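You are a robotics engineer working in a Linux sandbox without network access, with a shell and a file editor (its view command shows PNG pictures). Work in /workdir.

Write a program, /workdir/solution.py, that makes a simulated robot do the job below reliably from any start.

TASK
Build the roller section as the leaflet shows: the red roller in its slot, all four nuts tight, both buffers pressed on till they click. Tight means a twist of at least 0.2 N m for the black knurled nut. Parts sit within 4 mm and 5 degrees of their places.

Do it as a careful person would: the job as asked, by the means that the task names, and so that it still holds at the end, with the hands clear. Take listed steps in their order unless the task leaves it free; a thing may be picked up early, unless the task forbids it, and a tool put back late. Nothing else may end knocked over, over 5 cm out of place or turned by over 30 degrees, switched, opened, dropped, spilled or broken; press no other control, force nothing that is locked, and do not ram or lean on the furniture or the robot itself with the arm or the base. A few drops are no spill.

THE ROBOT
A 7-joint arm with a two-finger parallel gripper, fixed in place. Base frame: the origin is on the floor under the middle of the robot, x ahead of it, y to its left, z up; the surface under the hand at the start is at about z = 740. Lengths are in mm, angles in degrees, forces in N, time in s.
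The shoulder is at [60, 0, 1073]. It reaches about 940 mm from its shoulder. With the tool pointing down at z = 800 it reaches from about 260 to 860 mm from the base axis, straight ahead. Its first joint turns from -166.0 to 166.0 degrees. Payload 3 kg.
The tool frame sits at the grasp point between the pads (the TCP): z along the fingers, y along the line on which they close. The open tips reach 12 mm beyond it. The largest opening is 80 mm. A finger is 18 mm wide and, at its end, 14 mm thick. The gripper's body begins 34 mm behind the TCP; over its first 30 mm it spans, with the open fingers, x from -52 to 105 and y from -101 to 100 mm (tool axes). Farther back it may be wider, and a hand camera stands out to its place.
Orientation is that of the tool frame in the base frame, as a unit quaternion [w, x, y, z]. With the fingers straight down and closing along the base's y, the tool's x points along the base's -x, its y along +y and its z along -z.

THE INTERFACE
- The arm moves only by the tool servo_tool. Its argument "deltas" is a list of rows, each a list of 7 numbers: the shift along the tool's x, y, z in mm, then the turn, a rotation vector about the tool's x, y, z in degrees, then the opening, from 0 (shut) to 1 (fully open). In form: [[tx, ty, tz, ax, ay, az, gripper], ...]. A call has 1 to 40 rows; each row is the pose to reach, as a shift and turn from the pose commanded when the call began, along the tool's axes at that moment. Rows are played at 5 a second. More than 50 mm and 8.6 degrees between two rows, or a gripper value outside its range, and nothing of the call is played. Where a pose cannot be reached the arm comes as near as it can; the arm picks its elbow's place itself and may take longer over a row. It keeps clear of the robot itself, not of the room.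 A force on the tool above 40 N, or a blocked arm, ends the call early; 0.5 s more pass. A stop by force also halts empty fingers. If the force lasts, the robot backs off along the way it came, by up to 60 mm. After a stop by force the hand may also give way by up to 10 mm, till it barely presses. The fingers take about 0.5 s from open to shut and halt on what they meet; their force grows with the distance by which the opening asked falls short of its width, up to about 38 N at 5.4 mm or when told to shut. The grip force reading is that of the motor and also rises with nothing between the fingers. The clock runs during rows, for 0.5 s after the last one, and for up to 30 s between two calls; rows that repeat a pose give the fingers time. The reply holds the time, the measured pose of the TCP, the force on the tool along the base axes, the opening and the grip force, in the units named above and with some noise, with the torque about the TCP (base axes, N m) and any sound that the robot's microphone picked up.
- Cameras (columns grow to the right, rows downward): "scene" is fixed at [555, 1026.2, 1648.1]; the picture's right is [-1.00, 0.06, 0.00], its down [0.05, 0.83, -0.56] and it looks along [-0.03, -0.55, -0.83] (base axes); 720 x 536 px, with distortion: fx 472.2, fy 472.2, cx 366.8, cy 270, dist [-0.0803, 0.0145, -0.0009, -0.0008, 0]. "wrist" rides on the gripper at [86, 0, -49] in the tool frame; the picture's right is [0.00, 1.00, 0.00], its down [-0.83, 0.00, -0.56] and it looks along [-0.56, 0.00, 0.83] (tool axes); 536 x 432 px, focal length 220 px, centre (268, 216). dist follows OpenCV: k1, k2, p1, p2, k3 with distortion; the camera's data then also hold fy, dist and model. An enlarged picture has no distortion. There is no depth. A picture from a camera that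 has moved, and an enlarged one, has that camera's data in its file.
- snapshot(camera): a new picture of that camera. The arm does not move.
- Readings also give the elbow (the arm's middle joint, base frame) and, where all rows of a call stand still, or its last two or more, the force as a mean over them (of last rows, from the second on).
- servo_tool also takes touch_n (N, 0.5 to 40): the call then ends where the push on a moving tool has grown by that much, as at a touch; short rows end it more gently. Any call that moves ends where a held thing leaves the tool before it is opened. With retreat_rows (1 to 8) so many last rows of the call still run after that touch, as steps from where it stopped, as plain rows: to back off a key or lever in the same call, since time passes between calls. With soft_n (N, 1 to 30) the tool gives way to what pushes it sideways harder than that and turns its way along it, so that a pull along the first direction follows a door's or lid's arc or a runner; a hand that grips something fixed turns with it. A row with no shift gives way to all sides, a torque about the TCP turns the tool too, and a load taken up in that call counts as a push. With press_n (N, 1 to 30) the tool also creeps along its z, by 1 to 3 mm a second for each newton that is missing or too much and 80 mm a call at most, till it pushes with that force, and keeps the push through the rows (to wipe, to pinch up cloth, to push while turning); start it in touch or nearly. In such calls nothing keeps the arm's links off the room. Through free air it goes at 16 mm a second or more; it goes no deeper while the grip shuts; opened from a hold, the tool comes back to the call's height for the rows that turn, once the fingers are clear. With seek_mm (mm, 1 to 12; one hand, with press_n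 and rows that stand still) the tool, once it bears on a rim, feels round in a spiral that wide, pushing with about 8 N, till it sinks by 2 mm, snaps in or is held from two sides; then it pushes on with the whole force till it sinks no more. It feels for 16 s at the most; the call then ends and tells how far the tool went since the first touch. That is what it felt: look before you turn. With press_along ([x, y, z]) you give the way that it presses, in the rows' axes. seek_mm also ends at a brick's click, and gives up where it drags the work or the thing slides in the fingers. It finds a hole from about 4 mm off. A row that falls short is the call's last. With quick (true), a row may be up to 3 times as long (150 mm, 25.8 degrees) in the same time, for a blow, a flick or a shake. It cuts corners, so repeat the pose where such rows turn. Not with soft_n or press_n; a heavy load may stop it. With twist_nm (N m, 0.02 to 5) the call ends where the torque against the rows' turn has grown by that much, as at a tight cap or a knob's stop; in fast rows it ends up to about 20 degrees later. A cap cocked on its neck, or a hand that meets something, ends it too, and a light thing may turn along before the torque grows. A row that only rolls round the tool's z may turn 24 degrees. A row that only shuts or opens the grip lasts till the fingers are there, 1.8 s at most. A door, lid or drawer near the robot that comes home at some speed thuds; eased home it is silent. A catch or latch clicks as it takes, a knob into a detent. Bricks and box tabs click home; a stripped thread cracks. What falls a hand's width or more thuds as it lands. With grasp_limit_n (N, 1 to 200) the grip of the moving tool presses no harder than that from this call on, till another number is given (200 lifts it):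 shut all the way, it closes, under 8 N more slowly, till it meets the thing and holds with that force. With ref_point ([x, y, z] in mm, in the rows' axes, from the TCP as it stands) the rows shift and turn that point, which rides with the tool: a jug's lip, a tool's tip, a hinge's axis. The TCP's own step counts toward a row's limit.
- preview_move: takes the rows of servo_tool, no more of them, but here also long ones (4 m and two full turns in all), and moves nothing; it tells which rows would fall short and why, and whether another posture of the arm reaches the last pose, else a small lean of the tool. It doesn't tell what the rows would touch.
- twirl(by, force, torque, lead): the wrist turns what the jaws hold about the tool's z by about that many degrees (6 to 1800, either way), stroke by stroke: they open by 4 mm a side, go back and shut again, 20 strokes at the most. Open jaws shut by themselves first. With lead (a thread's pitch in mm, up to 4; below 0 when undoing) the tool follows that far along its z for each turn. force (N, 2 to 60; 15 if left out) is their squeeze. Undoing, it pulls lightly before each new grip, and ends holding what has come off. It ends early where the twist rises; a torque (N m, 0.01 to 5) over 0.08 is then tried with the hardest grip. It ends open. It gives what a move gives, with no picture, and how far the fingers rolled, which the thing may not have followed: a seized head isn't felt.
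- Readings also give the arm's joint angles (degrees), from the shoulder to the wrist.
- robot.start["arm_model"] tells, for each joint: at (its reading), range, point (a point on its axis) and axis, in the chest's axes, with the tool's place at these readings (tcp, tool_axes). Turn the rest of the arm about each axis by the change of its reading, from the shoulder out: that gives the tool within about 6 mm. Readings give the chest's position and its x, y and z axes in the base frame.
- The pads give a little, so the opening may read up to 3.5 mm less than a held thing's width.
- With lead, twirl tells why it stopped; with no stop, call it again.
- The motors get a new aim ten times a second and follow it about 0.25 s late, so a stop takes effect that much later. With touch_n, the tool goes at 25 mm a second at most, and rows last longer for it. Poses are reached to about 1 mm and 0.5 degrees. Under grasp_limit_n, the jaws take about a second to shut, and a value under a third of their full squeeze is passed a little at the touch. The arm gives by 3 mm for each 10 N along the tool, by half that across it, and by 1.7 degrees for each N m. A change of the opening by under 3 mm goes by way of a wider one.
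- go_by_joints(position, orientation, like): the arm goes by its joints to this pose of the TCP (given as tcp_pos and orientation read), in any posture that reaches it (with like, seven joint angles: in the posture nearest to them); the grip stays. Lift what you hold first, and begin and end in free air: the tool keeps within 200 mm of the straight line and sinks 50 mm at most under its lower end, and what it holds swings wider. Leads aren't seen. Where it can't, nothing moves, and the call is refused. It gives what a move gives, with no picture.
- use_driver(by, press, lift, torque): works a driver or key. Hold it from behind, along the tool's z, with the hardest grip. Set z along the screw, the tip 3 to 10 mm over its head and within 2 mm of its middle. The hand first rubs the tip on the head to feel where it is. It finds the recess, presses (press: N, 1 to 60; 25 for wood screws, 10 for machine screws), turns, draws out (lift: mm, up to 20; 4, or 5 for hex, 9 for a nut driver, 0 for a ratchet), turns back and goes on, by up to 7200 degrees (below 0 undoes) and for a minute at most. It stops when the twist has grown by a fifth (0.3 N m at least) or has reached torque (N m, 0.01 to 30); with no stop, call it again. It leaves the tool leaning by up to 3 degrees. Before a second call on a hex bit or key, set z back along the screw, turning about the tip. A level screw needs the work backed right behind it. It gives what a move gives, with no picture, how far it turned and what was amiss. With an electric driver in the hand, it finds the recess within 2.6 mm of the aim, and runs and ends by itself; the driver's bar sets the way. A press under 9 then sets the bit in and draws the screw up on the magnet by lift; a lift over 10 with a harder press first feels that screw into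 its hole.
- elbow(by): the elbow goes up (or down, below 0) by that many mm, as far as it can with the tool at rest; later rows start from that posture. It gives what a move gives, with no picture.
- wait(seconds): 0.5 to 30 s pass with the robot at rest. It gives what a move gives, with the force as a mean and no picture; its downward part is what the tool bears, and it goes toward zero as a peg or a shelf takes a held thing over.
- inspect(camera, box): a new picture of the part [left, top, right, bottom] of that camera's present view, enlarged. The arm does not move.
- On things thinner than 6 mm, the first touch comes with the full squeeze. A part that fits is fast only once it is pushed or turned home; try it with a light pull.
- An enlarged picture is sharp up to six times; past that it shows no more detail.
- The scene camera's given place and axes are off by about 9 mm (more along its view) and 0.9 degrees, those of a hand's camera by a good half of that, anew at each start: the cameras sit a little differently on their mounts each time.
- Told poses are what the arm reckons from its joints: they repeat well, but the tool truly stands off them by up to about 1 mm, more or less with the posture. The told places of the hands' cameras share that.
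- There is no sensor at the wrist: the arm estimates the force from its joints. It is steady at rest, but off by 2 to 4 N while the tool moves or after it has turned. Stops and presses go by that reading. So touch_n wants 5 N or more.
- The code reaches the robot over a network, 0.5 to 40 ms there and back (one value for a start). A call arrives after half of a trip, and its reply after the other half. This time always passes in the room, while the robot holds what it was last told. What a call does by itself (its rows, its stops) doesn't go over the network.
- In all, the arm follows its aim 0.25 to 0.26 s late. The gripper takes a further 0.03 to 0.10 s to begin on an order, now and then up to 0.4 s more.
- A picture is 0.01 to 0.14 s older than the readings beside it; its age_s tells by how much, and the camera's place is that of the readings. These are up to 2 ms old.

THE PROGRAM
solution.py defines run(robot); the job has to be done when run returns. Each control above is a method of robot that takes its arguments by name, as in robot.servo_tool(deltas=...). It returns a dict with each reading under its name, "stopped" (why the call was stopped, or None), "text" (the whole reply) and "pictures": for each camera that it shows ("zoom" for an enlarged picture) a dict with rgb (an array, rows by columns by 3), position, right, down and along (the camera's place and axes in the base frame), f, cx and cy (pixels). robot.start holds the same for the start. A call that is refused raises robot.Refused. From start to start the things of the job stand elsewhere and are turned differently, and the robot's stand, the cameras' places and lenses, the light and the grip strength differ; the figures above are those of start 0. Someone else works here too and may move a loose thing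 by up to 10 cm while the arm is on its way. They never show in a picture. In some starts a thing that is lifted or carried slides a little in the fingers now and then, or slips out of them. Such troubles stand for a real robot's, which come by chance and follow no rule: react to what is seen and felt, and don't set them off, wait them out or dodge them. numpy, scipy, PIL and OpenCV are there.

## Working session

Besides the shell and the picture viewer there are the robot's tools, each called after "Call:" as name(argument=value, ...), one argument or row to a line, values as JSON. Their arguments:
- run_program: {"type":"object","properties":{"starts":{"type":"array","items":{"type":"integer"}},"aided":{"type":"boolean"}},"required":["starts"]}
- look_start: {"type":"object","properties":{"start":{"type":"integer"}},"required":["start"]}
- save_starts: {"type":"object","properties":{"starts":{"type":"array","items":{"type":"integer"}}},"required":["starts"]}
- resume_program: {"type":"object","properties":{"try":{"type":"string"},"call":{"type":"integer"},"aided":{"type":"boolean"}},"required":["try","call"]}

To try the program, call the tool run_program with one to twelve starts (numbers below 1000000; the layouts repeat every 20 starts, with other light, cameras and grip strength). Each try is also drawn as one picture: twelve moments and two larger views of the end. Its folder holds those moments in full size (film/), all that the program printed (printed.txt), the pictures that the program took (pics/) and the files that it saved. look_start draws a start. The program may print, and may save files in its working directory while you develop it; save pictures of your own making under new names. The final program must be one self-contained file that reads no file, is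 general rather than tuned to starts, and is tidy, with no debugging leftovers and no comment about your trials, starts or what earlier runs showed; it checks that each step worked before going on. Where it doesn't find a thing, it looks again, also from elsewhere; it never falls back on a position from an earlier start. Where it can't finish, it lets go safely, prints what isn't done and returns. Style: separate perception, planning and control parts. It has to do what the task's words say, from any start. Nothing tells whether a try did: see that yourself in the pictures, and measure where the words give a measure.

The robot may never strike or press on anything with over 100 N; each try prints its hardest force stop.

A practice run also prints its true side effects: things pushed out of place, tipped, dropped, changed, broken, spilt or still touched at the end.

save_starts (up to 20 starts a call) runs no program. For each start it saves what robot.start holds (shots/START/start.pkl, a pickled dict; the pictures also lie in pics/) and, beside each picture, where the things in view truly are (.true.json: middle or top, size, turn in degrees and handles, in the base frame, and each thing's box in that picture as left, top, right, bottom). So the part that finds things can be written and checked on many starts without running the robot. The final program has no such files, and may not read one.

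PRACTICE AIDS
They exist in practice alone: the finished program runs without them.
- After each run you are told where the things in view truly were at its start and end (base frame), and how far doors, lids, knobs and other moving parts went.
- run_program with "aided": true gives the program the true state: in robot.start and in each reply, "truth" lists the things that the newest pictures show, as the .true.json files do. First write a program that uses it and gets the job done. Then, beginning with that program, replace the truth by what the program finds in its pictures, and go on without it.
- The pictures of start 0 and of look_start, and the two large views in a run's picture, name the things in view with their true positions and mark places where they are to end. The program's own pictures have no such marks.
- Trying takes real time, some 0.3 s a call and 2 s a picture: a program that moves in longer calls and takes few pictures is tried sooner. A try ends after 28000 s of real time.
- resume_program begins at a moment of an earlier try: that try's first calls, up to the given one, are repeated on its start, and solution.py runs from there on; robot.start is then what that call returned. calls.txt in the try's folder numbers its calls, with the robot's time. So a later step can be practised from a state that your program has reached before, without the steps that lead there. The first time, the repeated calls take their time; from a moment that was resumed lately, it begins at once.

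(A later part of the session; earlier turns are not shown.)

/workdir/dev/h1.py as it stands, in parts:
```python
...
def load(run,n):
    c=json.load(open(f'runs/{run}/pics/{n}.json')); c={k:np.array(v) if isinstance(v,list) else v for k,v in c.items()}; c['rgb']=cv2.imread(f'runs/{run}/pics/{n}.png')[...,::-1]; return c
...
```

View /workdir/pics/a.png

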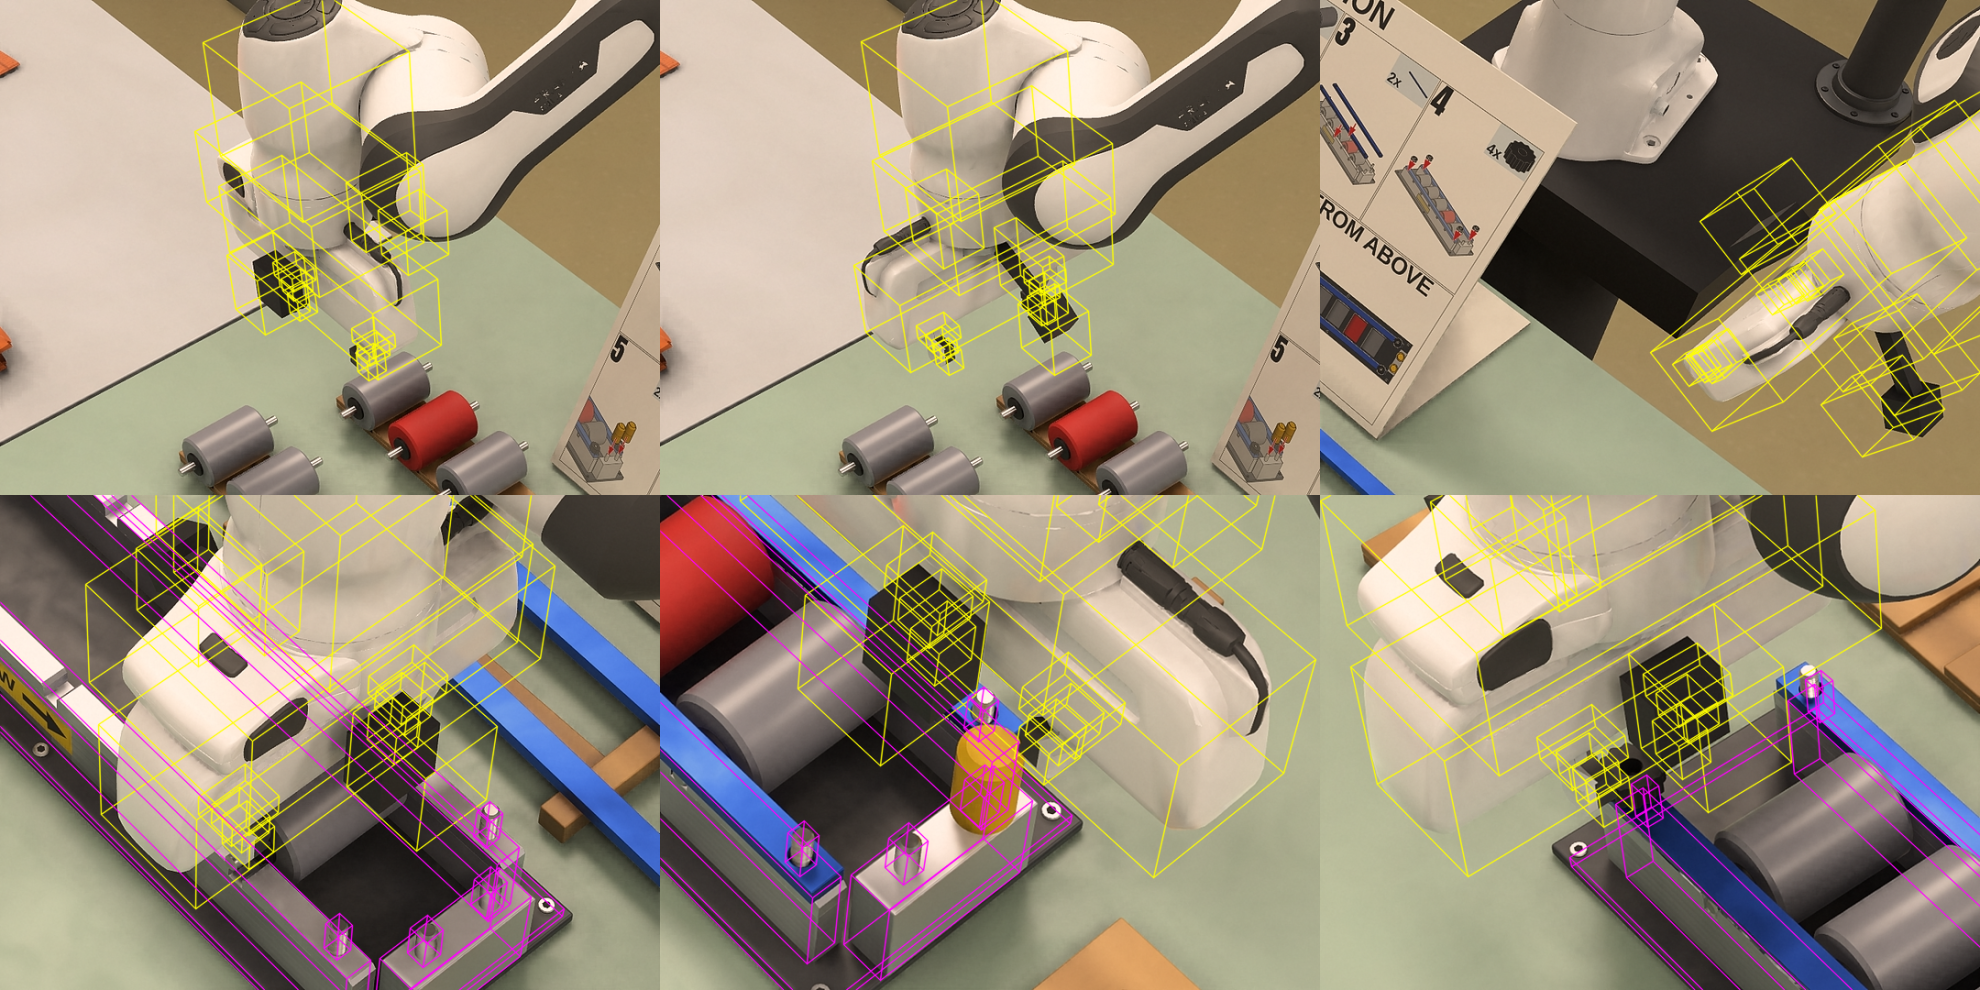

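```bash
cd /workdir && ls -la . dev src runs && cat src/0_geometry.py
```

```text
.:
total 44
drwxr-xr-x  8 agent agent 4096 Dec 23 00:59 .
drwxr-xr-x 22 root  root  4096 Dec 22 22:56 ..
drwxr-xr-x  2 agent agent 4096 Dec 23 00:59 dev
drwxr-xr-x  2 agent agent 4096 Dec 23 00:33 pics
drwxr-xr-x  9 agent agent 4096 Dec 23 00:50 runs
drwxr-xr-x 22 agent agent 4096 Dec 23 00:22 shots
-rw-r--r--  1 agent agent 5422 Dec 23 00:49 solution.py
drwxr-xr-x  2 agent agent 4096 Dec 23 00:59 src
drwxr-xr-x  3 agent agent 4096 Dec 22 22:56 start0

dev:
total 19728
drwxr-xr-x 2 agent agent     4096 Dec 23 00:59 .
drwxr-xr-x 8 agent agent     4096 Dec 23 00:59 ..
-rw-r--r-- 1 agent agent 20156219 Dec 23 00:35 C.pkl
-rw-r--r-- 1 agent agent     2210 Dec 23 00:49 e1.py
-rw-r--r-- 1 agent agent     1547 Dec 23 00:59 h1.py
-rw-r--r-- 1 agent agent     3212 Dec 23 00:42 lib0.py
-rw-r--r-- 1 agent agent      999 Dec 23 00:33 m1.py
-rw-r--r-- 1 agent agent     1796 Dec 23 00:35 m2.py
-rw-r--r-- 1 agent agent      889 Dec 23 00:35 m3.py
-rw-r--r-- 1 agent agent      199 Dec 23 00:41 m4.py
-rw-r--r-- 1 agent agent      744 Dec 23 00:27 mont.py
-rw-r--r-- 1 agent agent     1364 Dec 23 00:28 t1.py

runs:
total 36
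drwxr-xr-x 9 agent agent 4096 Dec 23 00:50 .
drwxr-xr-x 8 agent agent 4096 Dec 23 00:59 ..
drwxr-xr-x 4 agent agent 4096 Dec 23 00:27 002_start6
drwxr-xr-x 3 agent agent 4096 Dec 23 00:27 003_start13
drwxr-xr-x 4 agent agent 4096 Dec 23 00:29 004_start1
drwxr-xr-x 4 agent agent 4096 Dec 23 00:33 005_start1
drwxr-xr-x 4 agent agent 4096 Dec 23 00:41 006_start1
drwxr-xr-x 4 agent agent 4096 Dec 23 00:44 007_start1
drwxr-xr-x 4 agent agent 4096 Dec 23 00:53 008_start1

src:
total 16
drwxr-xr-x 2 agent agent 4096 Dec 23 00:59 .
drwxr-xr-x 8 agent agent 4096 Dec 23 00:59 ..
-rw-r--r-- 1 agent agent 8112 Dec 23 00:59 0_geometry.py
"""Builds the roller section: five rollers, two keeper bars, four nuts and two buffers.

The file has five parts: geometry (poses and the kit's dimensions), perception,
planning, control, and the job that ties them together.
Lengths are in mm, angles in degrees, forces in N.
"""
import itertools

import cv2
import numpy as np
from scipy.optimize import least_squares
from scipy.spatial.transform import Rotation

# ======================================================================================
# Geometry
# ======================================================================================

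X, Y, Z = np.eye(3)


class Trouble(Exception):
    """A step did not work out."""


def unit(v):
    v = np.asarray(v, float)
    return v / np.maximum(np.linalg.norm(v, axis=-1, keepdims=True), 1e-9)


def level(v):
    return np.asarray(v, float) * [1, 1, 0]


def turn(rotvec):
    return Rotation.from_rotvec(np.array(rotvec, float), degrees=True).as_matrix()


def rotvec(R):
    return Rotation.from_matrix(R).as_rotvec(degrees=True)


def heading(v):
    return np.degrees(np.arctan2(v[1], v[0]))


def bearing(angle):
    return np.array([np.cos(np.radians(angle)), np.sin(np.radians(angle)), 0.0])


def wrap(angle, middle=0.0):
    return (angle - middle + 180) % 360 - 180 + middle


def angle_between(a, b):
    return np.degrees(np.arccos(np.clip(unit(a) @ unit(b), -1, 1)))


def shortest_turn(a, b):
    """Rotation vector that takes direction a to direction b."""
    return unit(np.cross(a, b)) * angle_between(a, b)


def grid(xs, ys, zs):
    return np.array(list(itertools.product(xs, ys, zs)), float)


def circle(radius, count=24):
    a = np.arange(count) * 2 * np.pi / count
    return radius * np.column_stack([np.cos(a), np.sin(a), 0 * a])


class Pose:
    """A rigid placement: pose(points) maps local points outward, a @ b chains two."""

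    def __init__(self, p=(0, 0, 0), R=None):
        self.p = np.array(p, float)
        self.R = np.eye(3) if R is None else R

    def __call__(self, points):
        return np.asarray(points, float) @ self.R.T + self.p

    def __matmul__(self, other):
        return Pose(self(other.p), self.R @ other.R)

    def local(self, points):
        return (np.asarray(points, float) - self.p) @ self.R

    def inverse(self):
        return Pose(-self.p @ self.R, self.R.T)

    def shifted(self, by):
        return Pose(self.p + by, self.R)

    def turned(self, by, about=None):
        about = self.p if about is None else about
        return Pose(about + turn(by) @ (self.p - about), turn(by) @ self.R)

    def nudged(self, step):
        """Shifted by step[:3] and turned by step[3:], both in the pose's own axes."""
        return self @ Pose(step[:3], turn(step[3:6]))

    x = property(lambda self: self.R[:, 0])
    y = property(lambda self: self.R[:, 1])
    z = property(lambda self: self.R[:, 2])


def upright(p, yaw=0.0):
    return Pose(p, turn(Z * yaw))


class Solid:
    """A box, or with round_axis a cylinder, for clearance and line-of-sight tests."""

    def __init__(self, pose, half, round_axis=None):
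        self.pose, self.half, self.round_axis = pose, np.array(half, float), round_axis

    @staticmethod
    def spanning(pose, low, high, round_axis=None):
        low, high = np.array(low, float), np.array(high, float)
        return Solid(pose @ Pose((low + high) / 2), abs(high - low) / 2, round_axis)

    def distance(self, points):
        q = abs(self.pose.local(points))
        if self.round_axis is None:
            d = q - self.half
        else:
            k = self.round_axis
            radial = np.linalg.norm(np.delete(q, k, axis=1), axis=1)
            d = np.column_stack([q[:, k] - self.half[k], radial - self.half[k - 1]])
        return np.linalg.norm(np.maximum(d, 0), axis=1) + np.minimum(d.max(axis=1), 0)

    def hides(self, eye, points, grow=0.0):
        start = self.pose.local(eye)
        way = self.pose.local(points) - start
        way[abs(way) < 1e-9] = 1e-9
        a, b = (-self.half - grow - start) / way, (self.half + grow - start) / way
        enter, leave = np.minimum(a, b).max(axis=1), np.maximum(a, b).min(axis=1)
        return (enter < leave) & (leave > 0) & (enter < 1)

    def skin(self, spacing):
        """Points on the surface of the box."""
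        q = grid(*[np.linspace(-h, h, int(np.ceil(2 * h / spacing)) + 1) for h in self.half])
        return self.pose(q[(abs(q) > self.half - 1e-6).any(axis=1)])


# The frame's axes: x along the rails towards the buffers, z up from the bench.
BENCH_Z = 740.0
PLATE_HALF, PLATE_TOP = (220.0, 66.0), 6.0
RAIL_Y, RAIL_HALF, RAIL_TOP = 45.0, (200.0, 7.0), 47.0
SLOTS, AXLE_Z = 64.0 * np.arange(-2, 3), 42.0
STUD_X, STUD_TOP = 186.0, 66.0
BLOCK_X, BLOCK_HALF_Y, BLOCK_TOP = (203.0, 223.0), 36.0, 50.0
PIN_X, PIN_Y, PIN_TOP = 213.0, 19.0, 68.5
SCREWS, SCREW_RADIUS = grid((-214, 0, 214), (-59, 59), (7.5,)), 3.75
THREAD_PITCH = 1.25

# The leaflet's axes: x along its foot, y from the foot to the back of its stand, z up.
LEAFLET_HALF, LEAFLET_SHEET, LEAFLET_LEAN, LEAFLET_BASE = 210.0, 300.0, 28.5, 190.0
SHEET = Pose(R=turn(X * (90 - LEAFLET_LEAN)))


def lathe(profile, count=48):
    return np.vstack([circle(radius, count) + Z * height for radius, height in profile])


class Kind:
    """A sort of part: its colour, its size and the convex shape that it shows."""

    def __init__(self, name, colour, half, round_axis, corners):
        self.name, self.colour, self.half = name, colour, np.array(half, float)
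        self.round_axis, self.corners = round_axis, corners


DRUM = lathe([(22, -35), (24, -33), (24, 33), (22, 35)]) @ turn(X * 90)
GREY_ROLLER = Kind('grey roller', 'grey', (24, 37, 24), 1, DRUM)
RED_ROLLER = Kind('red roller', 'red', (24, 37, 24), 1, DRUM)
BAR = Kind('keeper bar', 'blue', (200, 8, 4), None, grid((-200, 200), (-8, 8), (-4, 4)))
NUT = Kind('nut', 'black', (13, 13, 5.5), 2, lathe([(12.4, -5.5), (12.4, 5.5)]))
BUFFER = Kind('buffer', 'yellow', (12, 12, 20), 2, lathe([(12, -20), (12, 17), (9, 20)]))
ROLLERS = (GREY_ROLLER, RED_ROLLER)


class Part:
    def __init__(self, kind, pose, seen=0.0):
        self.kind, self.pose, self.seen = kind, pose, seen

    def solids(self):
        body = [Solid(self.pose, self.kind.half, self.kind.round_axis)]
        return body + [Solid(self.pose, (4, 52, 4), 1)] * (self.kind in ROLLERS)


def frame_solids(frame):
    solids = [Solid.spanning(frame, (-PLATE_HALF[0], -PLATE_HALF[1], 0), (*PLATE_HALF, PLATE_TOP)),
              Solid.spanning(frame, (BLOCK_X[0], -BLOCK_HALF_Y, 0), (BLOCK_X[1], BLOCK_HALF_Y, BLOCK_TOP))]
    for side in (-1, 1):
        solids.append(Solid(frame @ Pose((0, side * RAIL_Y, RAIL_TOP / 2)), (*RAIL_HALF, RAIL_TOP / 2)))
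        solids.append(Solid(frame @ Pose((PIN_X, side * PIN_Y, PIN_TOP - 10)), (5, 5, 10), 2))
        solids += [Solid(frame @ Pose((x, side * RAIL_Y, STUD_TOP - 10)), (4, 4, 10), 2)
                   for x in (-STUD_X, STUD_X)]
    return solids


def leaflet_solids(leaflet):
    return [Solid.spanning(leaflet @ SHEET, (-LEAFLET_HALF, 0, -20), (LEAFLET_HALF, LEAFLET_SHEET, 0)),
            Solid.spanning(leaflet, (-LEAFLET_HALF, 0, 0), (LEAFLET_HALF, LEAFLET_BASE, 4))]


# The hand, in the tool's axes.
TIP, FULL_OPENING = 12.0, 80.0
HAND_BODY = [((-31, -101, -100), (31, 101, -34)),
             ((64, -18, -78), (106, 18, -34)),
             ((30, -10, -125), (90, 10, -70)),
             ((-78, -20, -105), (-35, 20, -52)),
             ((-50, -90, -165), (50, 60, -100)),
             ((-52, -52, -260), (52, 52, -165))]


def finger_solids(tool, opening):
    solids = []
    for side in (-1, 1):
        inner = side * opening / 2
        solids.append(Solid.spanning(tool, (-9, inner, -8), (9, inner + side * 14.5, TIP)))
        solids.append(Solid.spanning(tool, (-10, inner + side * 4, -21), (10, inner + side * 20, -8)))
        solids.append(Solid.spanning(tool, (-11, inner, -34), (11, inner + side * 27, -21)))
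    return solids


def hand_solids(tool, opening):
    return [Solid.spanning(tool, *span) for span in HAND_BODY] + finger_solids(tool, opening)
```

```bash
cd /workdir && cat dev/lib0.py && cat dev/e1.py && cat dev/mont.py && ls shots/0 shots/0/pics && cat shots/0/pics/*scene*.true.json | head -150
```

```text
import numpy as np, cv2, time, pickle
from scipy.spatial.transform import Rotation as Rot
np.set_printoptions(precision=2,suppress=True,linewidth=200)
Z=np.array([0,0,1.])
def rot(axis,deg): return Rot.from_rotvec(np.asarray(axis,float)*np.radians(deg)).as_matrix()
def down(yaw):
    "tool x points along heading yaw"
    x=np.array([np.cos(np.radians(yaw)),np.sin(np.radians(yaw)),0]); return np.column_stack([x,np.cross(-Z,x),-Z])
class Arm:
    def __init__(s,robot):
        s.robot=robot; s.take(robot.start); s.grip=s.r['gripper_width']/80; s.sync()
    def take(s,r):
        s.r=r; q=r['orientation']; s.p=np.array(r['tcp_pos'],float); s.R=Rot.from_quat([*q[1:],q[0]]).as_matrix(); return r
    def sync(s): s.cp,s.cR=s.p.copy(),s.R.copy()
    def rows(s,p,R,grip,step,turn):
        d=s.cR.T@(p-s.cp); w=Rot.from_matrix(s.cR.T@R).as_rotvec(degrees=True)
        n=max(1,int(np.ceil(max(np.linalg.norm(d)/step,np.linalg.norm(w)/turn))))
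        return [[*(d*k/n),*(w*k/n),grip] for k in range(1,n+1)]
    def move(s,p=None,R=None,grip=None,step=40,turn=8,hold=0,say=True,**kw):
        p=s.cp if p is None else np.array(p,float); R=s.cR if R is None else R
        if grip is not None: s.grip=grip
        rows=s.rows(p,R,min(1,s.grip),step,turn); rows+=[rows[-1]]*hold
        t=time.time()
        r=s.take(s.robot.servo_tool(deltas=[[float(x) for x in w] for w in rows],**kw))
        if say: print('move',p,'err',s.p-p,'F',r['force'],'w',r['gripper_width'],r['gripper_force'],'q3 %.0f'%r['joint angles'][2],'t',r['clock'],extra(r))
        if r['stopped'] or kw: s.sync()
        else: s.cp,s.cR=p,R
        return r
def extra(r):
    return [l for l in r['text'].split('\n') if l.split(':')[0] not in ('clock','tcp_pos','orientation','force','moment','gripper_width','gripper_force','joint angles','elbow','chest position','chest axes') and not l.startswith('joints allow')]
def proj(c,P):
    X=(np.atleast_2d(P)-c['position'])@np.array([c['right'],c['down'],c['along']]).T
    x=X[:,:2]/X[:,2:]
    if 'dist' in c:
        k1,k2,p1,p2,k3=c['dist']; r2=(x**2).sum(1,keepdims=True); a,b=x[:,:1],x[:,1:]
        x=x*(1+k1*r2+k2*r2**2)+np.hstack([2*p1*a*b+p2*(r2+2*a*a),p1*(r2+2*b*b)+2*p2*a*b])
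    return x*c['f']+[c['cx'],c['cy']]
def zoom(robot,cam,c,P,mag):
    H,W=c['rgb'].shape[:2]; u,v=proj(c,P)[0]; w,h=W/mag/2,H/mag/2
    u=np.clip(u,w,W-w); v=np.clip(v,h,H-h)
    return robot.inspect(camera=cam,box=[int(u-w),int(v-h),int(u+w),int(v+h)])['pictures']['zoom']

def call(a,name,**kw):
    r=a.take(getattr(a.robot,name)(**kw)); a.sync()
    print(name,kw,'p',a.p,'F',r['force'],'M',r['moment'],'w',r['gripper_width'],r['gripper_force'],'q',r['joint angles'],'t',r['clock'],extra(r)); return r
def truth(robot,cam='scene'):
    for t in robot.snapshot(camera=cam).get('truth',[]): print('   ',t['name'],t['centre'],t['yaw'],t['tilt'],t['foot_top_z'])
def fine(a,p,R=None,n=3,tol=.3):
    p=np.array(p,float)
    a.move(p,R,hold=1,say=False); R=a.cR
    for i in range(n):
        e=a.p-p; w=Rot.from_matrix(a.R@R.T).as_rotvec(degrees=True); print('  fine',e,w)
        if np.abs(e[:2]).max()<tol and np.abs(w).max()<.15: break
        a.sync(); a.move(p,R,hold=1,say=False)
    a.cp,a.cR=p,R
def run(robot):
    a=Arm(robot); sc=robot.snapshot(camera='scene')['pictures']['scene']
    a.move([735,0,880],down(270)); c=robot.snapshot(camera='wrist')['pictures']['wrist']; zoom(robot,'wrist',c,[742,-85,793],4)
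    fine(a,[750,-53,830],down(270)); a.move([750,-53,804],grip=.3,step=5,touch_n=6); a.move(grip=0,hold=2)
    a.move([752,-53,808],hold=1); a.move([752,-53,800],step=1,touch_n=8,hold=1); a.move(grip=.3,hold=1); a.move([750,-53,860]); truth(robot)
    # nut
    for (x,y),S,yaw in [((702.2,205.8),(750,-271),270),((685,260),(660,-271),270)]:
        a.move([x,y,860],down(yaw),.5); fine(a,[x,y,785]); a.move([x,y,766],step=10,hold=1,touch_n=8); robot.snapshot(camera='wrist')
        a.move(grip=0,hold=2); a.move([x,y,860],hold=2); c=robot.snapshot(camera='wrist')['pictures']['wrist']; zoom(robot,'wrist',c,a.p+[0,0,-12],4)
        a.move([*S,860]); fine(a,[*S,830]); robot.snapshot(camera='wrist')
        a.move([*S,815],step=1,touch_n=6,hold=1); zoom(robot,'scene',sc,[*S,806],6)
        if x>700:
            a.move(grip=.5,hold=2); truth(robot); a.move(a.p-[0,0,3])
        else:
            r=a.take(robot.servo_tool(deltas=[[0,0,0,0,0,0,0]]*5,press_n=8,seek_mm=3)); a.sync(); print(a.p,extra(r))
        for i in range(4):
            r=call(a,'twirl',by=720 if i==0 else 1800,force=15,torque=.3,lead=1.25); truth(robot)
            if i==0: zoom(robot,'scene',sc,[*S,806],6)
            if 'twist' in r['text'] or 'tight' in r['text']: break
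        a.move(a.p+[0,0,50],grip=a.r['gripper_width']/80); zoom(robot,'scene',sc,[*S,806],6)
    x,y=692,330
    a.move([x,y,880],down(180),.5); fine(a,[x,y,815]); a.move([x,y,784],step=10,hold=1,touch_n=8); a.move(grip=0,hold=2); a.move([x,y,870],hold=2); robot.snapshot(camera='wrist')
    S=(686,128)
    a.move([*S,870]); fine(a,[*S,850]); robot.snapshot(camera='wrist'); zoom(robot,'scene',sc,[*S,806],6)
    a.move([*S,822],step=1,touch_n=8,hold=1); zoom(robot,'scene',sc,[*S,806],6)
    for f in (10,20,30):
        r=a.take(robot.servo_tool(deltas=[[0,0,0,0,0,0,0]]*10,press_n=f)); a.sync(); print(f,a.p,r['force'],extra(r)); truth(robot)
    a.move(grip=.5,hold=2); a.move([*S,880]); zoom(robot,'scene',sc,[*S,806],6); truth(robot)
import sys,cv2,numpy as np
def mont(paths,out,cols=2,w=None,label=True):
    ims=[cv2.imread(p) if isinstance(p,str) else p for p in paths]
    if w: ims=[cv2.resize(i,(w,int(i.shape[0]*w/i.shape[1])),interpolation=cv2.INTER_AREA) for i in ims]
    H=max(i.shape[0] for i in ims); W=max(i.shape[1] for i in ims)
    rows=(len(ims)+cols-1)//cols
    o=np.zeros((rows*H,cols*W,3),np.uint8)
    for k,i in enumerate(ims):
        y,x=(k//cols)*H,(k%cols)*W
        o[y:y+i.shape[0],x:x+i.shape[1]]=i
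        if label and isinstance(paths[k],str): cv2.putText(o,paths[k].split('/')[-1][:-4],(x+4,y+14),0,0.5,(255,0,255),1)
    cv2.imwrite(out,o)
if __name__=='__main__':
    mont(sys.argv[4:],sys.argv[1],int(sys.argv[2]),int(sys.argv[3]) or None)
shots/0:
pics
start.pkl

shots/0/pics:
000_scene.json
000_scene.png
000_scene.true.json
000_wrist.json
000_wrist.png
000_wrist.true.json
{"time_s": 0.0, "things": [{"name": "grey drum roller", "centre": [695.0, 90.0, 770.0], "size": [48.0, 104.0, 48.0], "yaw": 135.0, "tilt": 0, "foot_top_z": [746.0, 794.0], "box": [273, 147, 304, 176]}, {"name": "grey drum roller", "centre": [599.0, 186.0, 770.0], "size": [48.0, 104.0, 48.0], "yaw": 135.0, "tilt": 0, "foot_top_z": [746.0, 794.0], "box": [310, 173, 341, 202]}, {"name": "grey drum roller", "centre": [827.0, 170.0, 770.0], "size": [48.0, 104.0, 48.0], "yaw": 135.0, "tilt": 0, "foot_top_z": [746.0, 794.0], "box": [218, 171, 251, 201]}, {"name": "red brake roller", "centre": [647.0, 138.0, 770.0], "size": [48.0, 104.0, 48.0], "yaw": 135.0, "tilt": 0, "foot_top_z": [746.0, 794.0], "box": [291, 160, 322, 189]}, {"name": "grey drum roller", "centre": [779.0, 218.0, 770.0], "size": [48.0, 104.0, 48.0], "yaw": 135.0, "tilt": 0, "foot_top_z": [746.0, 794.0], "box": [236, 184, 270, 215]}, {"name": "blue keeper bar", "centre": [430.0, 416.0, 758.0], "size": [400.0, 16.0, 8.0], "yaw": 135.0, "tilt": 0, "foot_top_z": [754.0, 762.0], "box": [335, 215, 475, 317]}, {"name": "blue keeper bar", "centre": [386.0, 376.0, 758.0], "size": [400.0, 16.0, 8.0], "yaw": 132.0, "tilt": 0, "foot_top_z": [754.0, 762.0], "box": [355, 199, 488, 303]}, {"name": "black knurled nut", "centre": [383.0, 671.0, 753.0], "size": [26.0, 26.0, 11.0], "yaw": 135.0, "tilt": 0, "foot_top_z": [748.0, 759.0], "box": [429, 360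, 443, 374]}, {"name": "black knurled nut", "centre": [343.0, 711.0, 753.0], "size": [26.0, 26.0, 11.0], "yaw": 135.0, "tilt": 0, "foot_top_z": [748.0, 759.0], "box": [451, 377, 466, 392]}, {"name": "yellow end buffer", "centre": [286.0, 739.0, 768.0], "size": [24.0, 24.0, 40.0], "yaw": 131.0, "tilt": 0, "foot_top_z": [748.0, 788.0], "box": [483, 386, 500, 404]}, {"name": "black knurled nut", "centre": [343.0, 612.0, 753.0], "size": [26.0, 26.0, 11.0], "yaw": 138.0, "tilt": 0, "foot_top_z": [748.0, 759.0], "box": [445, 333, 458, 346]}, {"name": "black knurled nut", "centre": [313.0, 652.0, 753.0], "size": [26.0, 26.0, 11.0], "yaw": 143.0, "tilt": 0, "foot_top_z": [748.0, 759.0], "box": [461, 349, 476, 363]}, {"name": "yellow end buffer", "centre": [261.0, 706.0, 768.0], "size": [24.0, 24.0, 40.0], "yaw": 130.0, "tilt": 0, "foot_top_z": [748.0, 788.0], "box": [493, 368, 509, 387]}, {"name": "leaflet", "centre": [296.0, 268.0, 873.0], "size": [420.0, 193.0, 265.0], "yaw": 135.0, "tilt": 0, "foot_top_z": [740.0, 1005.0], "box": [360, 80, 571, 288]}]}
```

View /workdir/start0/pics/000_scene.png

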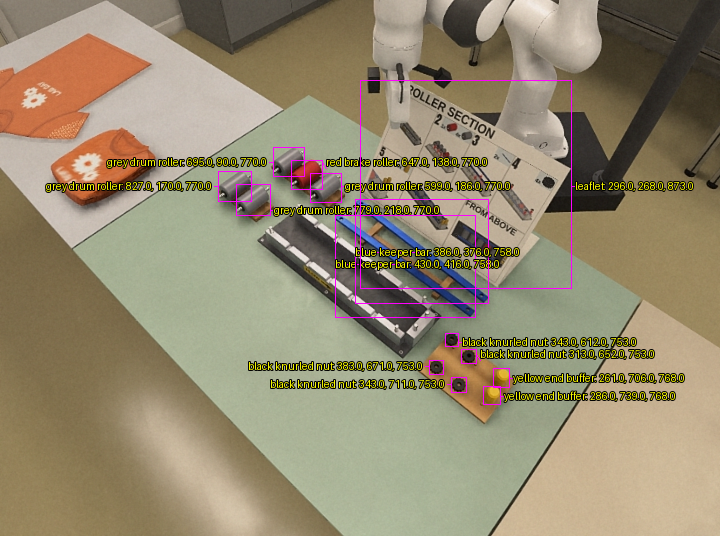

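```bash
cd /workdir && ls pics runs/005_start1 runs/005_start1/pics runs/008_start1 && python3 - <<'E'
import pickle
L=pickle.load(open('runs/005_start1/log.pkl','rb'))
for n,p,R,c in L: print(n,p,R[:,0].round(2),R[:,2].round(2),c['rgb'].shape,round(c['f'],1),round(c['cx'],1),round(c['cy'],1),list(c.keys()) if n==L[0][0] else '')
s=pickle.load(open('shots/0/start.pkl','rb'))
print(s.keys()); print(s['arm_model']); print(s['text'])
print({k:v for k,v in s['pictures']['scene'].items() if k!='rgb'})
print({k:v for k,v in s['pictures']['wrist'].items() if k!='rgb'})
E
```

```text
pics:
a.png
b.png
m0.png
m12.png
m18.png
m6.png

runs/005_start1:
calls.txt
film
film.png
log.pkl
pics
printed.txt
solution.py

runs/005_start1/pics:
000_scene.json
000_scene.png
000_wrist.json
000_wrist.png
004_wrist.json
004_wrist.png
005_zoom.json
005_zoom.png
006_zoom.json
006_zoom.png
007_zoom.json
007_zoom.png
011_wrist.json
011_wrist.png
012_zoom.json
012_zoom.png
013_zoom.json
013_zoom.png
014_zoom.json
014_zoom.png
017_wrist.json
017_wrist.png
018_zoom.json
018_zoom.png
019_zoom.json
019_zoom.png
023_wrist.json
023_wrist.png
024_zoom.json
024_zoom.png
025_zoom.json
025_zoom.png
026_zoom.json
026_zoom.png
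030_wrist.json
030_wrist.png
031_zoom.json
031_zoom.png
032_zoom.json
032_zoom.png
033_zoom.json
033_zoom.png
034_zoom.json
034_zoom.png
040_wrist.json
040_wrist.png
041_zoom.json
041_zoom.png
042_zoom.json
042_zoom.png
043_zoom.json
043_zoom.png
047_wrist.json
047_wrist.png
048_zoom.json
048_zoom.png
049_zoom.json
049_zoom.png
050_zoom.json
050_zoom.png
055_wrist.json
055_wrist.png
059_wrist.json
059_wrist.png
062_wrist.json
062_wrist.png
063_zoom.json
063_zoom.png

runs/008_start1:
calls.txt
film
film.png
pics
printed.txt
solution.py
f180 [739.7 -30.6 999.7] [-1.  0.  0.] [ 0.  0. -1.] (432, 536, 3) 219.9 268.0 216.0 ['position', 'right', 'down', 'along', 'f', 'cx', 'cy', 'age_s', 'rgb']
f180_z0 [739.7 -30.6 999.7] [-1.  0.  0.] [ 0.  0. -1.] (432, 536, 3) 658.3 769.6 551.4 
f180_z1 [739.7 -30.6 999.7] [-1.  0.  0.] [ 0.  0. -1.] (432, 536, 3) 658.3 -173.7 551.4 
f180_z2 [739.7 -30.6 999.7] [-1.  0.  0.] [ 0.  0. -1.] (432, 536, 3) 659.6 298.0 552.0 
f90 [720.  -30.5 999.6] [-0.  1.  0.] [ 0.  0. -1.] (432, 536, 3) 219.9 268.0 216.0 
f90_z0 [720.  -30.5 999.6] [-0.  1.  0.] [ 0.  0. -1.] (432, 536, 3) 658.3 377.3 646.8 
f90_z1 [720.  -30.5 999.6] [-0.  1.  0.] [ 0.  0. -1.] (432, 536, 3) 658.3 341.4 392.7 
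f90_z2 [720.  -30.5 999.6] [-0.  1.  0.] [ 0.  0. -1.] (432, 536, 3) 658.3 323.4 117.2 
f135 [719.9  99.4 929.7] [-0.7   0.71  0.  ] [-0.  0. -1.] (432, 536, 3) 219.9 268.0 216.0 
f135_z0 [719.9  99.4 929.7] [-0.7   0.71  0.  ] [-0.  0. -1.] (432, 536, 3) 658.3 248.5 512.4 
f135_z1 [719.9  99.4 929.7] [-0.7   0.71  0.  ] [-0.  0. -1.] (432, 536, 3) 439.7 0.0 432.0 
f270 [720.1 -30.  999.5] [-0. -1.  0.] [ 0. -0. -1.] (432, 536, 3) 219.9 268.0 216.0 
f270_z0 [720.1 -30.  999.5] [-0. -1.  0.] [ 0. -0. -1.] (432, 536, 3) 658.3 152.7 646.8 
f270_z1 [720.1 -30.  999.5] [-0. -1.  0.] [ 0. -0. -1.] (432, 536, 3) 659.6 214.0 123.0 
f270_z2 [720.1 -30.  999.5] [-0. -1.  0.] [ 0. -0. -1.] (432, 536, 3) 658.3 194.6 446.6 
f360 [ 620.   -29.9 1079.9] [1. 0. 0.] [ 0. -0. -1.] (432, 536, 3) 219.9 268.0 216.0 
f360_z0 [ 620.   -29.9 1079.9] [1. 0. 0.] [ 0. -0. -1.] (432, 536, 3) 658.3 -140.7 620.2 
f360_z1 [ 620.   -29.9 1079.9] [1. 0. 0.] [ 0. -0. -1.] (432, 536, 3) 658.3 631.8 620.2 
f360_z2 [ 620.   -29.9 1079.9] [1. 0. 0.] [ 0. -0. -1.] (432, 536, 3) 659.6 115.0 387.0 
f360_z3 [ 620.   -29.9 1079.9] [1. 0. 0.] [ 0. -0. -1.] (432, 536, 3) 658.3 452.2 386.7 
r180 [ 638.9 -380.2  929.5] [-1. -0.  0.] [ 0. -0. -1.] (432, 536, 3) 219.9 268.0 216.0 
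r180_z0 [ 638.9 -380.2  929.5] [-1. -0.  0.] [ 0. -0. -1.] (432, 536, 3) 439.7 222.0 432.0 
r180_z1 [ 638.9 -380.2  929.5] [-1. -0.  0.] [ 0. -0. -1.] (432, 536, 3) 439.7 356.0 204.0 
hand [ 638.9 -380.2  929.5] [-1. -0.  0.] [ 0. -0. -1.] (540, 720, 3) 1931.5 575.7 714.4 
r90 [ 639.2 -380.3  929.9] [0. 1. 0.] [ 0.  0. -1.] (432, 536, 3) 219.9 268.0 216.0 
r90_z0 [ 639.2 -380.3  929.9] [0. 1. 0.] [ 0.  0. -1.] (432, 536, 3) 439.7 446.0 344.0 
r90_z1 [ 639.2 -380.3  929.9] [0. 1. 0.] [ 0.  0. -1.] (432, 536, 3) 439.7 154.0 224.0 
hand2 [ 639.2 -380.3  929.9] [0. 1. 0.] [ 0.  0. -1.] (540, 720, 3) 1931.5 575.7 714.4 
leaf1 [ 479.4 -329.9 1099.8] [-0.5  -0.87 -0.  ] [-0.  0. -1.] (432, 536, 3) 219.9 268.0 216.0 
leaf2 [ 480.3  250.5 1099.8] [-0.64  0.77 -0.  ] [-0. -0. -1.] (432, 536, 3) 219.9 268.0 216.0 
leaf3 [400.1 330.3 999.8] [-0.    0.91 -0.42] [-0.   -0.42 -0.91] (432, 536, 3) 219.9 268.0 216.0 
hand3 [400.1 330.3 999.8] [-0.    0.91 -0.42] [-0.   -0.42 -0.91] (540, 720, 3) 1885.9 -327.7 373.3 
dict_keys(['stopped', 'text', 'clock', 'tcp_pos', 'orientation', 'force', 'moment', 'gripper_width', 'gripper_force', 'joint angles', 'elbow', 'chest position', 'chest axes', 'pictures', 'arm_model'])
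{'at': [30.21, -14.86, 0.04, 140.15, 0.01, 54.7, 30.26], 'range': [[-164.0, 164.0], [-99.0, 99.0], [-164.0, 164.0], [6.0, 174.0], [-164.0, 164.0], [-33.0, 179.0], [-209.0, 119.0]], 'point': [[60.0, 0.0, 0.0], [60.0, 0.0, 0.0], [-10.0, -40.8, 305.4], [58.8, -0.6, 326.6], [370.8, 181.3, 172.1], [370.8, 181.3, 172.1], [446.8, 225.6, 65.1]], 'axis': [[0.0, 0.0, 1.0], [-0.5031, 0.8642, 0.0], [-0.2216, -0.129, 0.9666], [-0.5037, 0.8639, -0.0002], [0.7051, 0.4111, -0.5778], [-0.5036, 0.8639, 0.0], [0.0001, 0.0001, -1.0]], 'slides': [False, False, False, False, False, False, False], 'tcp': [446.8, 225.6, -34.9], 'tool_axes': [[-1.0, 0.0003, -0.0001], [0.0003, 1.0, 0.0001], [0.0001, 0.0001, -1.0]]}
clock: 0.0
tcp_pos: [447.0, 225.6, 1038.1]
orientation: [0.0, 0.0, 1.0, 0.0]
force: [0.0, 0.0, 0.0]
moment: [0.0, 0.0, 0.0]
gripper_width: 80.0
gripper_force: 0.0
joint angles: [30.2, -14.9, 0.0, 140.2, 0.0, 54.7, 30.3]
elbow: [58.9, -1.0, 1400.2]
chest position: [-0.0, -0.3, 1073.0]
chest axes: [[1.0, -0.0002, 0.0], [0.0002, 1.0, 0.0], [0.0, 0.0, 1.0]]
{'position': array([ 555. , 1026.2, 1648.1]), 'right': array([-0.9983,  0.0574,  0.    ]), 'down': array([ 0.0478,  0.8304, -0.5551]), 'along': array([-0.0319, -0.5542, -0.8318]), 'f': 472.2, 'cx': 366.8, 'cy': 270.0, 'fy': 472.2, 'dist': array([-0.0803,  0.0145, -0.0009, -0.0008,  0.    ]), 'model': 'radial', 'age_s': 0.073}
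{'position': array([ 359.4,  224.4, 1087.4]), 'right': array([ 0.001 ,  1.    , -0.0014]), 'down': array([ 8.265e-01, -1.000e-04,  5.630e-01]), 'along': array([ 0.563 , -0.0018, -0.8265]), 'f': 219.9, 'cx': 268.0, 'cy': 216.0, 'age_s': 0.04}
```

```bash
cd /workdir && python3 dev/mont.py pics/a.png 3 0 runs/005_start1/pics/{004_wrist,011_wrist,017_wrist,023_wrist,030_wrist,040_wrist,047_wrist,005_zoom,018_zoom}.png && python3 - <<'E'
import json,glob
import numpy as np
for s in range(20):
    t=json.load(open(f'shots/{s}/pics/000_scene.true.json'))['things']
    ang=90 if s in (1,7,14) else 135
    a=np.radians(90-ang); R=np.array([[np.cos(a),-np.sin(a)],[np.sin(a),np.cos(a)]])
    out=[]
    for o in t:
        if 'roller' in o['name']: continue
        p=R@np.array(o['centre'][:2])
        out.append(f"{o['name'].split()[-1][:3]}({p[0]:.0f},{p[1]:.0f},{o['centre'][2]:.0f}"+(f",y{o['yaw']-ang:.0f},t{o['tilt']}" if 'bar' in o['name'] or 'leaf' in o['name'] else '')+")")
    print(s,' '.join(out))
E
```

```text
0 bar(598,-10,758,y0,t0) bar(539,-7,758,y-3,t0) nut(745,204,753) nut(745,260,753) buf(725,320,768) nut(675,190,753) nut(682,240,753) buf(684,315,768) lea(399,-20,873,y0,t0)
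1 bar(591,23,758,y-3,t0) bar(535,29,758,y-2,t0) nut(754,217,753) nut(729,274,753) buf(758,325,768) nut(702,206,753) nut(685,260,753) buf(692,330,768) lea(392,-70,873,y-1,t0)
2 bar(595,-8,758,y-5,t0) bar(546,-10,758,y0,t0) nut(729,190,753) nut(739,237,753) buf(744,314,768) nut(685,204,753) nut(685,260,753) buf(670,313,768) lea(390,-81,873,y-2,t0)
3 bar(612,-5,758,y0,t0) bar(535,-13,758,y0,t0) nut(745,204,753) nut(755,247,753) buf(754,302,768) nut(671,194,753) nut(692,276,753) buf(709,323,768) lea(402,-18,873,y-1,t0)
4 bar(610,20,758,y-3,t0) bar(531,21,758,y-3,t0) nut(745,204,753) nut(733,250,753) buf(755,303,768) nut(692,190,753) nut(685,260,753) buf(699,315,768) lea(396,-85,873,y0,t0)
5 bar(603,-13,758,y3,t0) bar(542,-14,758,y0,t0) nut(745,204,753) nut(752,276,753) buf(730,321,768) nut(685,204,753) nut(685,260,753) buf(689,301,768) lea(396,-85,873,y0,t0)
6 bar(598,-10,758,y0,t0) bar(544,-9,758,y0,t0) nut(759,213,753) nut(746,276,753) buf(740,330,768) nut(697,192,753) nut(682,238,753) buf(672,308,768) lea(394,-36,873,y2,t0)
7 bar(589,-9,758,y0,t0) bar(513,21,744,y1,t0) nut(728,214,753) nut(745,260,753) buf(759,325,768) nut(685,204,753) nut(685,260,753) buf(698,306,768) lea(388,-67,873,y0,t0)
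8 bar(593,-4,758,y-3,t0) bar(538,-16,758,y1,t0) nut(728,207,753) nut(745,260,753) buf(725,305,768) nut(671,196,753) nut(703,257,753) buf(685,316,768) lea(392,-28,873,y-1,t0)
9 bar(602,-13,758,y-2,t0) bar(554,-13,758,y1,t0) nut(730,199,753) nut(730,253,753) buf(735,330,768) nut(673,192,753) nut(685,260,753) buf(689,301,768) lea(396,-85,873,y0,t0)
10 bar(602,-16,758,y3,t0) bar(541,-18,758,y0,t0) nut(729,210,753) nut(732,281,753) buf(735,327,768) nut(685,204,753) nut(685,260,753) buf(682,316,768) lea(401,-42,873,y-3,t0)
11 bar(613,-16,758,y-1,t0) bar(535,-13,758,y-2,t0) nut(745,204,753) nut(728,248,753) buf(753,302,768) nut(702,206,753) nut(677,283,753) buf(694,329,768) lea(390,-86,873,y0,t0)
12 bar(591,31,758,y-2,t0) bar(538,19,758,y-2,t0) nut(746,204,753) nut(730,265,753) buf(729,313,768) nut(685,204,753) nut(686,259,753) buf(685,316,768) lea(399,-45,873,y-1,t0)
13 bar(588,-6,758,y2,t0) bar(512,23,748,y-2,t90) nut(731,194,753) nut(731,249,753) buf(743,315,768) nut(685,204,753) nut(676,274,753) buf(678,330,768) lea(391,-66,873,y0,t0)
14 bar(598,-10,758,y0,t0) bar(551,-4,758,y1,t0) nut(732,216,753) nut(745,260,753) buf(725,303,768) nut(673,218,753) nut(685,260,753) buf(670,301,768) lea(396,-85,873,y0,t0)
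15 bar(593,-12,758,y3,t0) bar(528,-7,753,y5,t3) nut(730,209,753) nut(745,260,753) buf(745,313,768) nut(685,204,753) nut(685,260,753) buf(696,303,768) lea(387,-136,873,y-1,t0)
16 bar(590,-4,758,y-3,t0) bar(516,-16,748,y1,t90) nut(743,204,753) nut(748,277,753) buf(730,330,768) nut(685,204,753) nut(700,255,753) buf(672,303,768) lea(396,-85,873,y0,t0)
17 bar(598,-10,758,y0,t0) bar(538,-9,758,y-3,t0) nut(745,204,753) nut(747,279,753) buf(758,327,768) nut(685,204,753) nut(690,279,753) buf(697,330,768)
18 bar(588,22,758,y-1,t0) bar(523,18,752,y3,t2) nut(728,195,753) nut(728,240,753) buf(731,322,768) nut(685,204,753) nut(685,260,753) buf(673,305,768) lea(390,-106,873,y0,t0)
19 bar(585,-8,758,y0,t0) bar(519,-37,744,y-1,t0) nut(761,199,753) nut(747,244,753) buf(758,331,768) nut(702,206,753) nut(701,253,753) buf(711,317,768) lea(396,-85,873,y0,t0)
```

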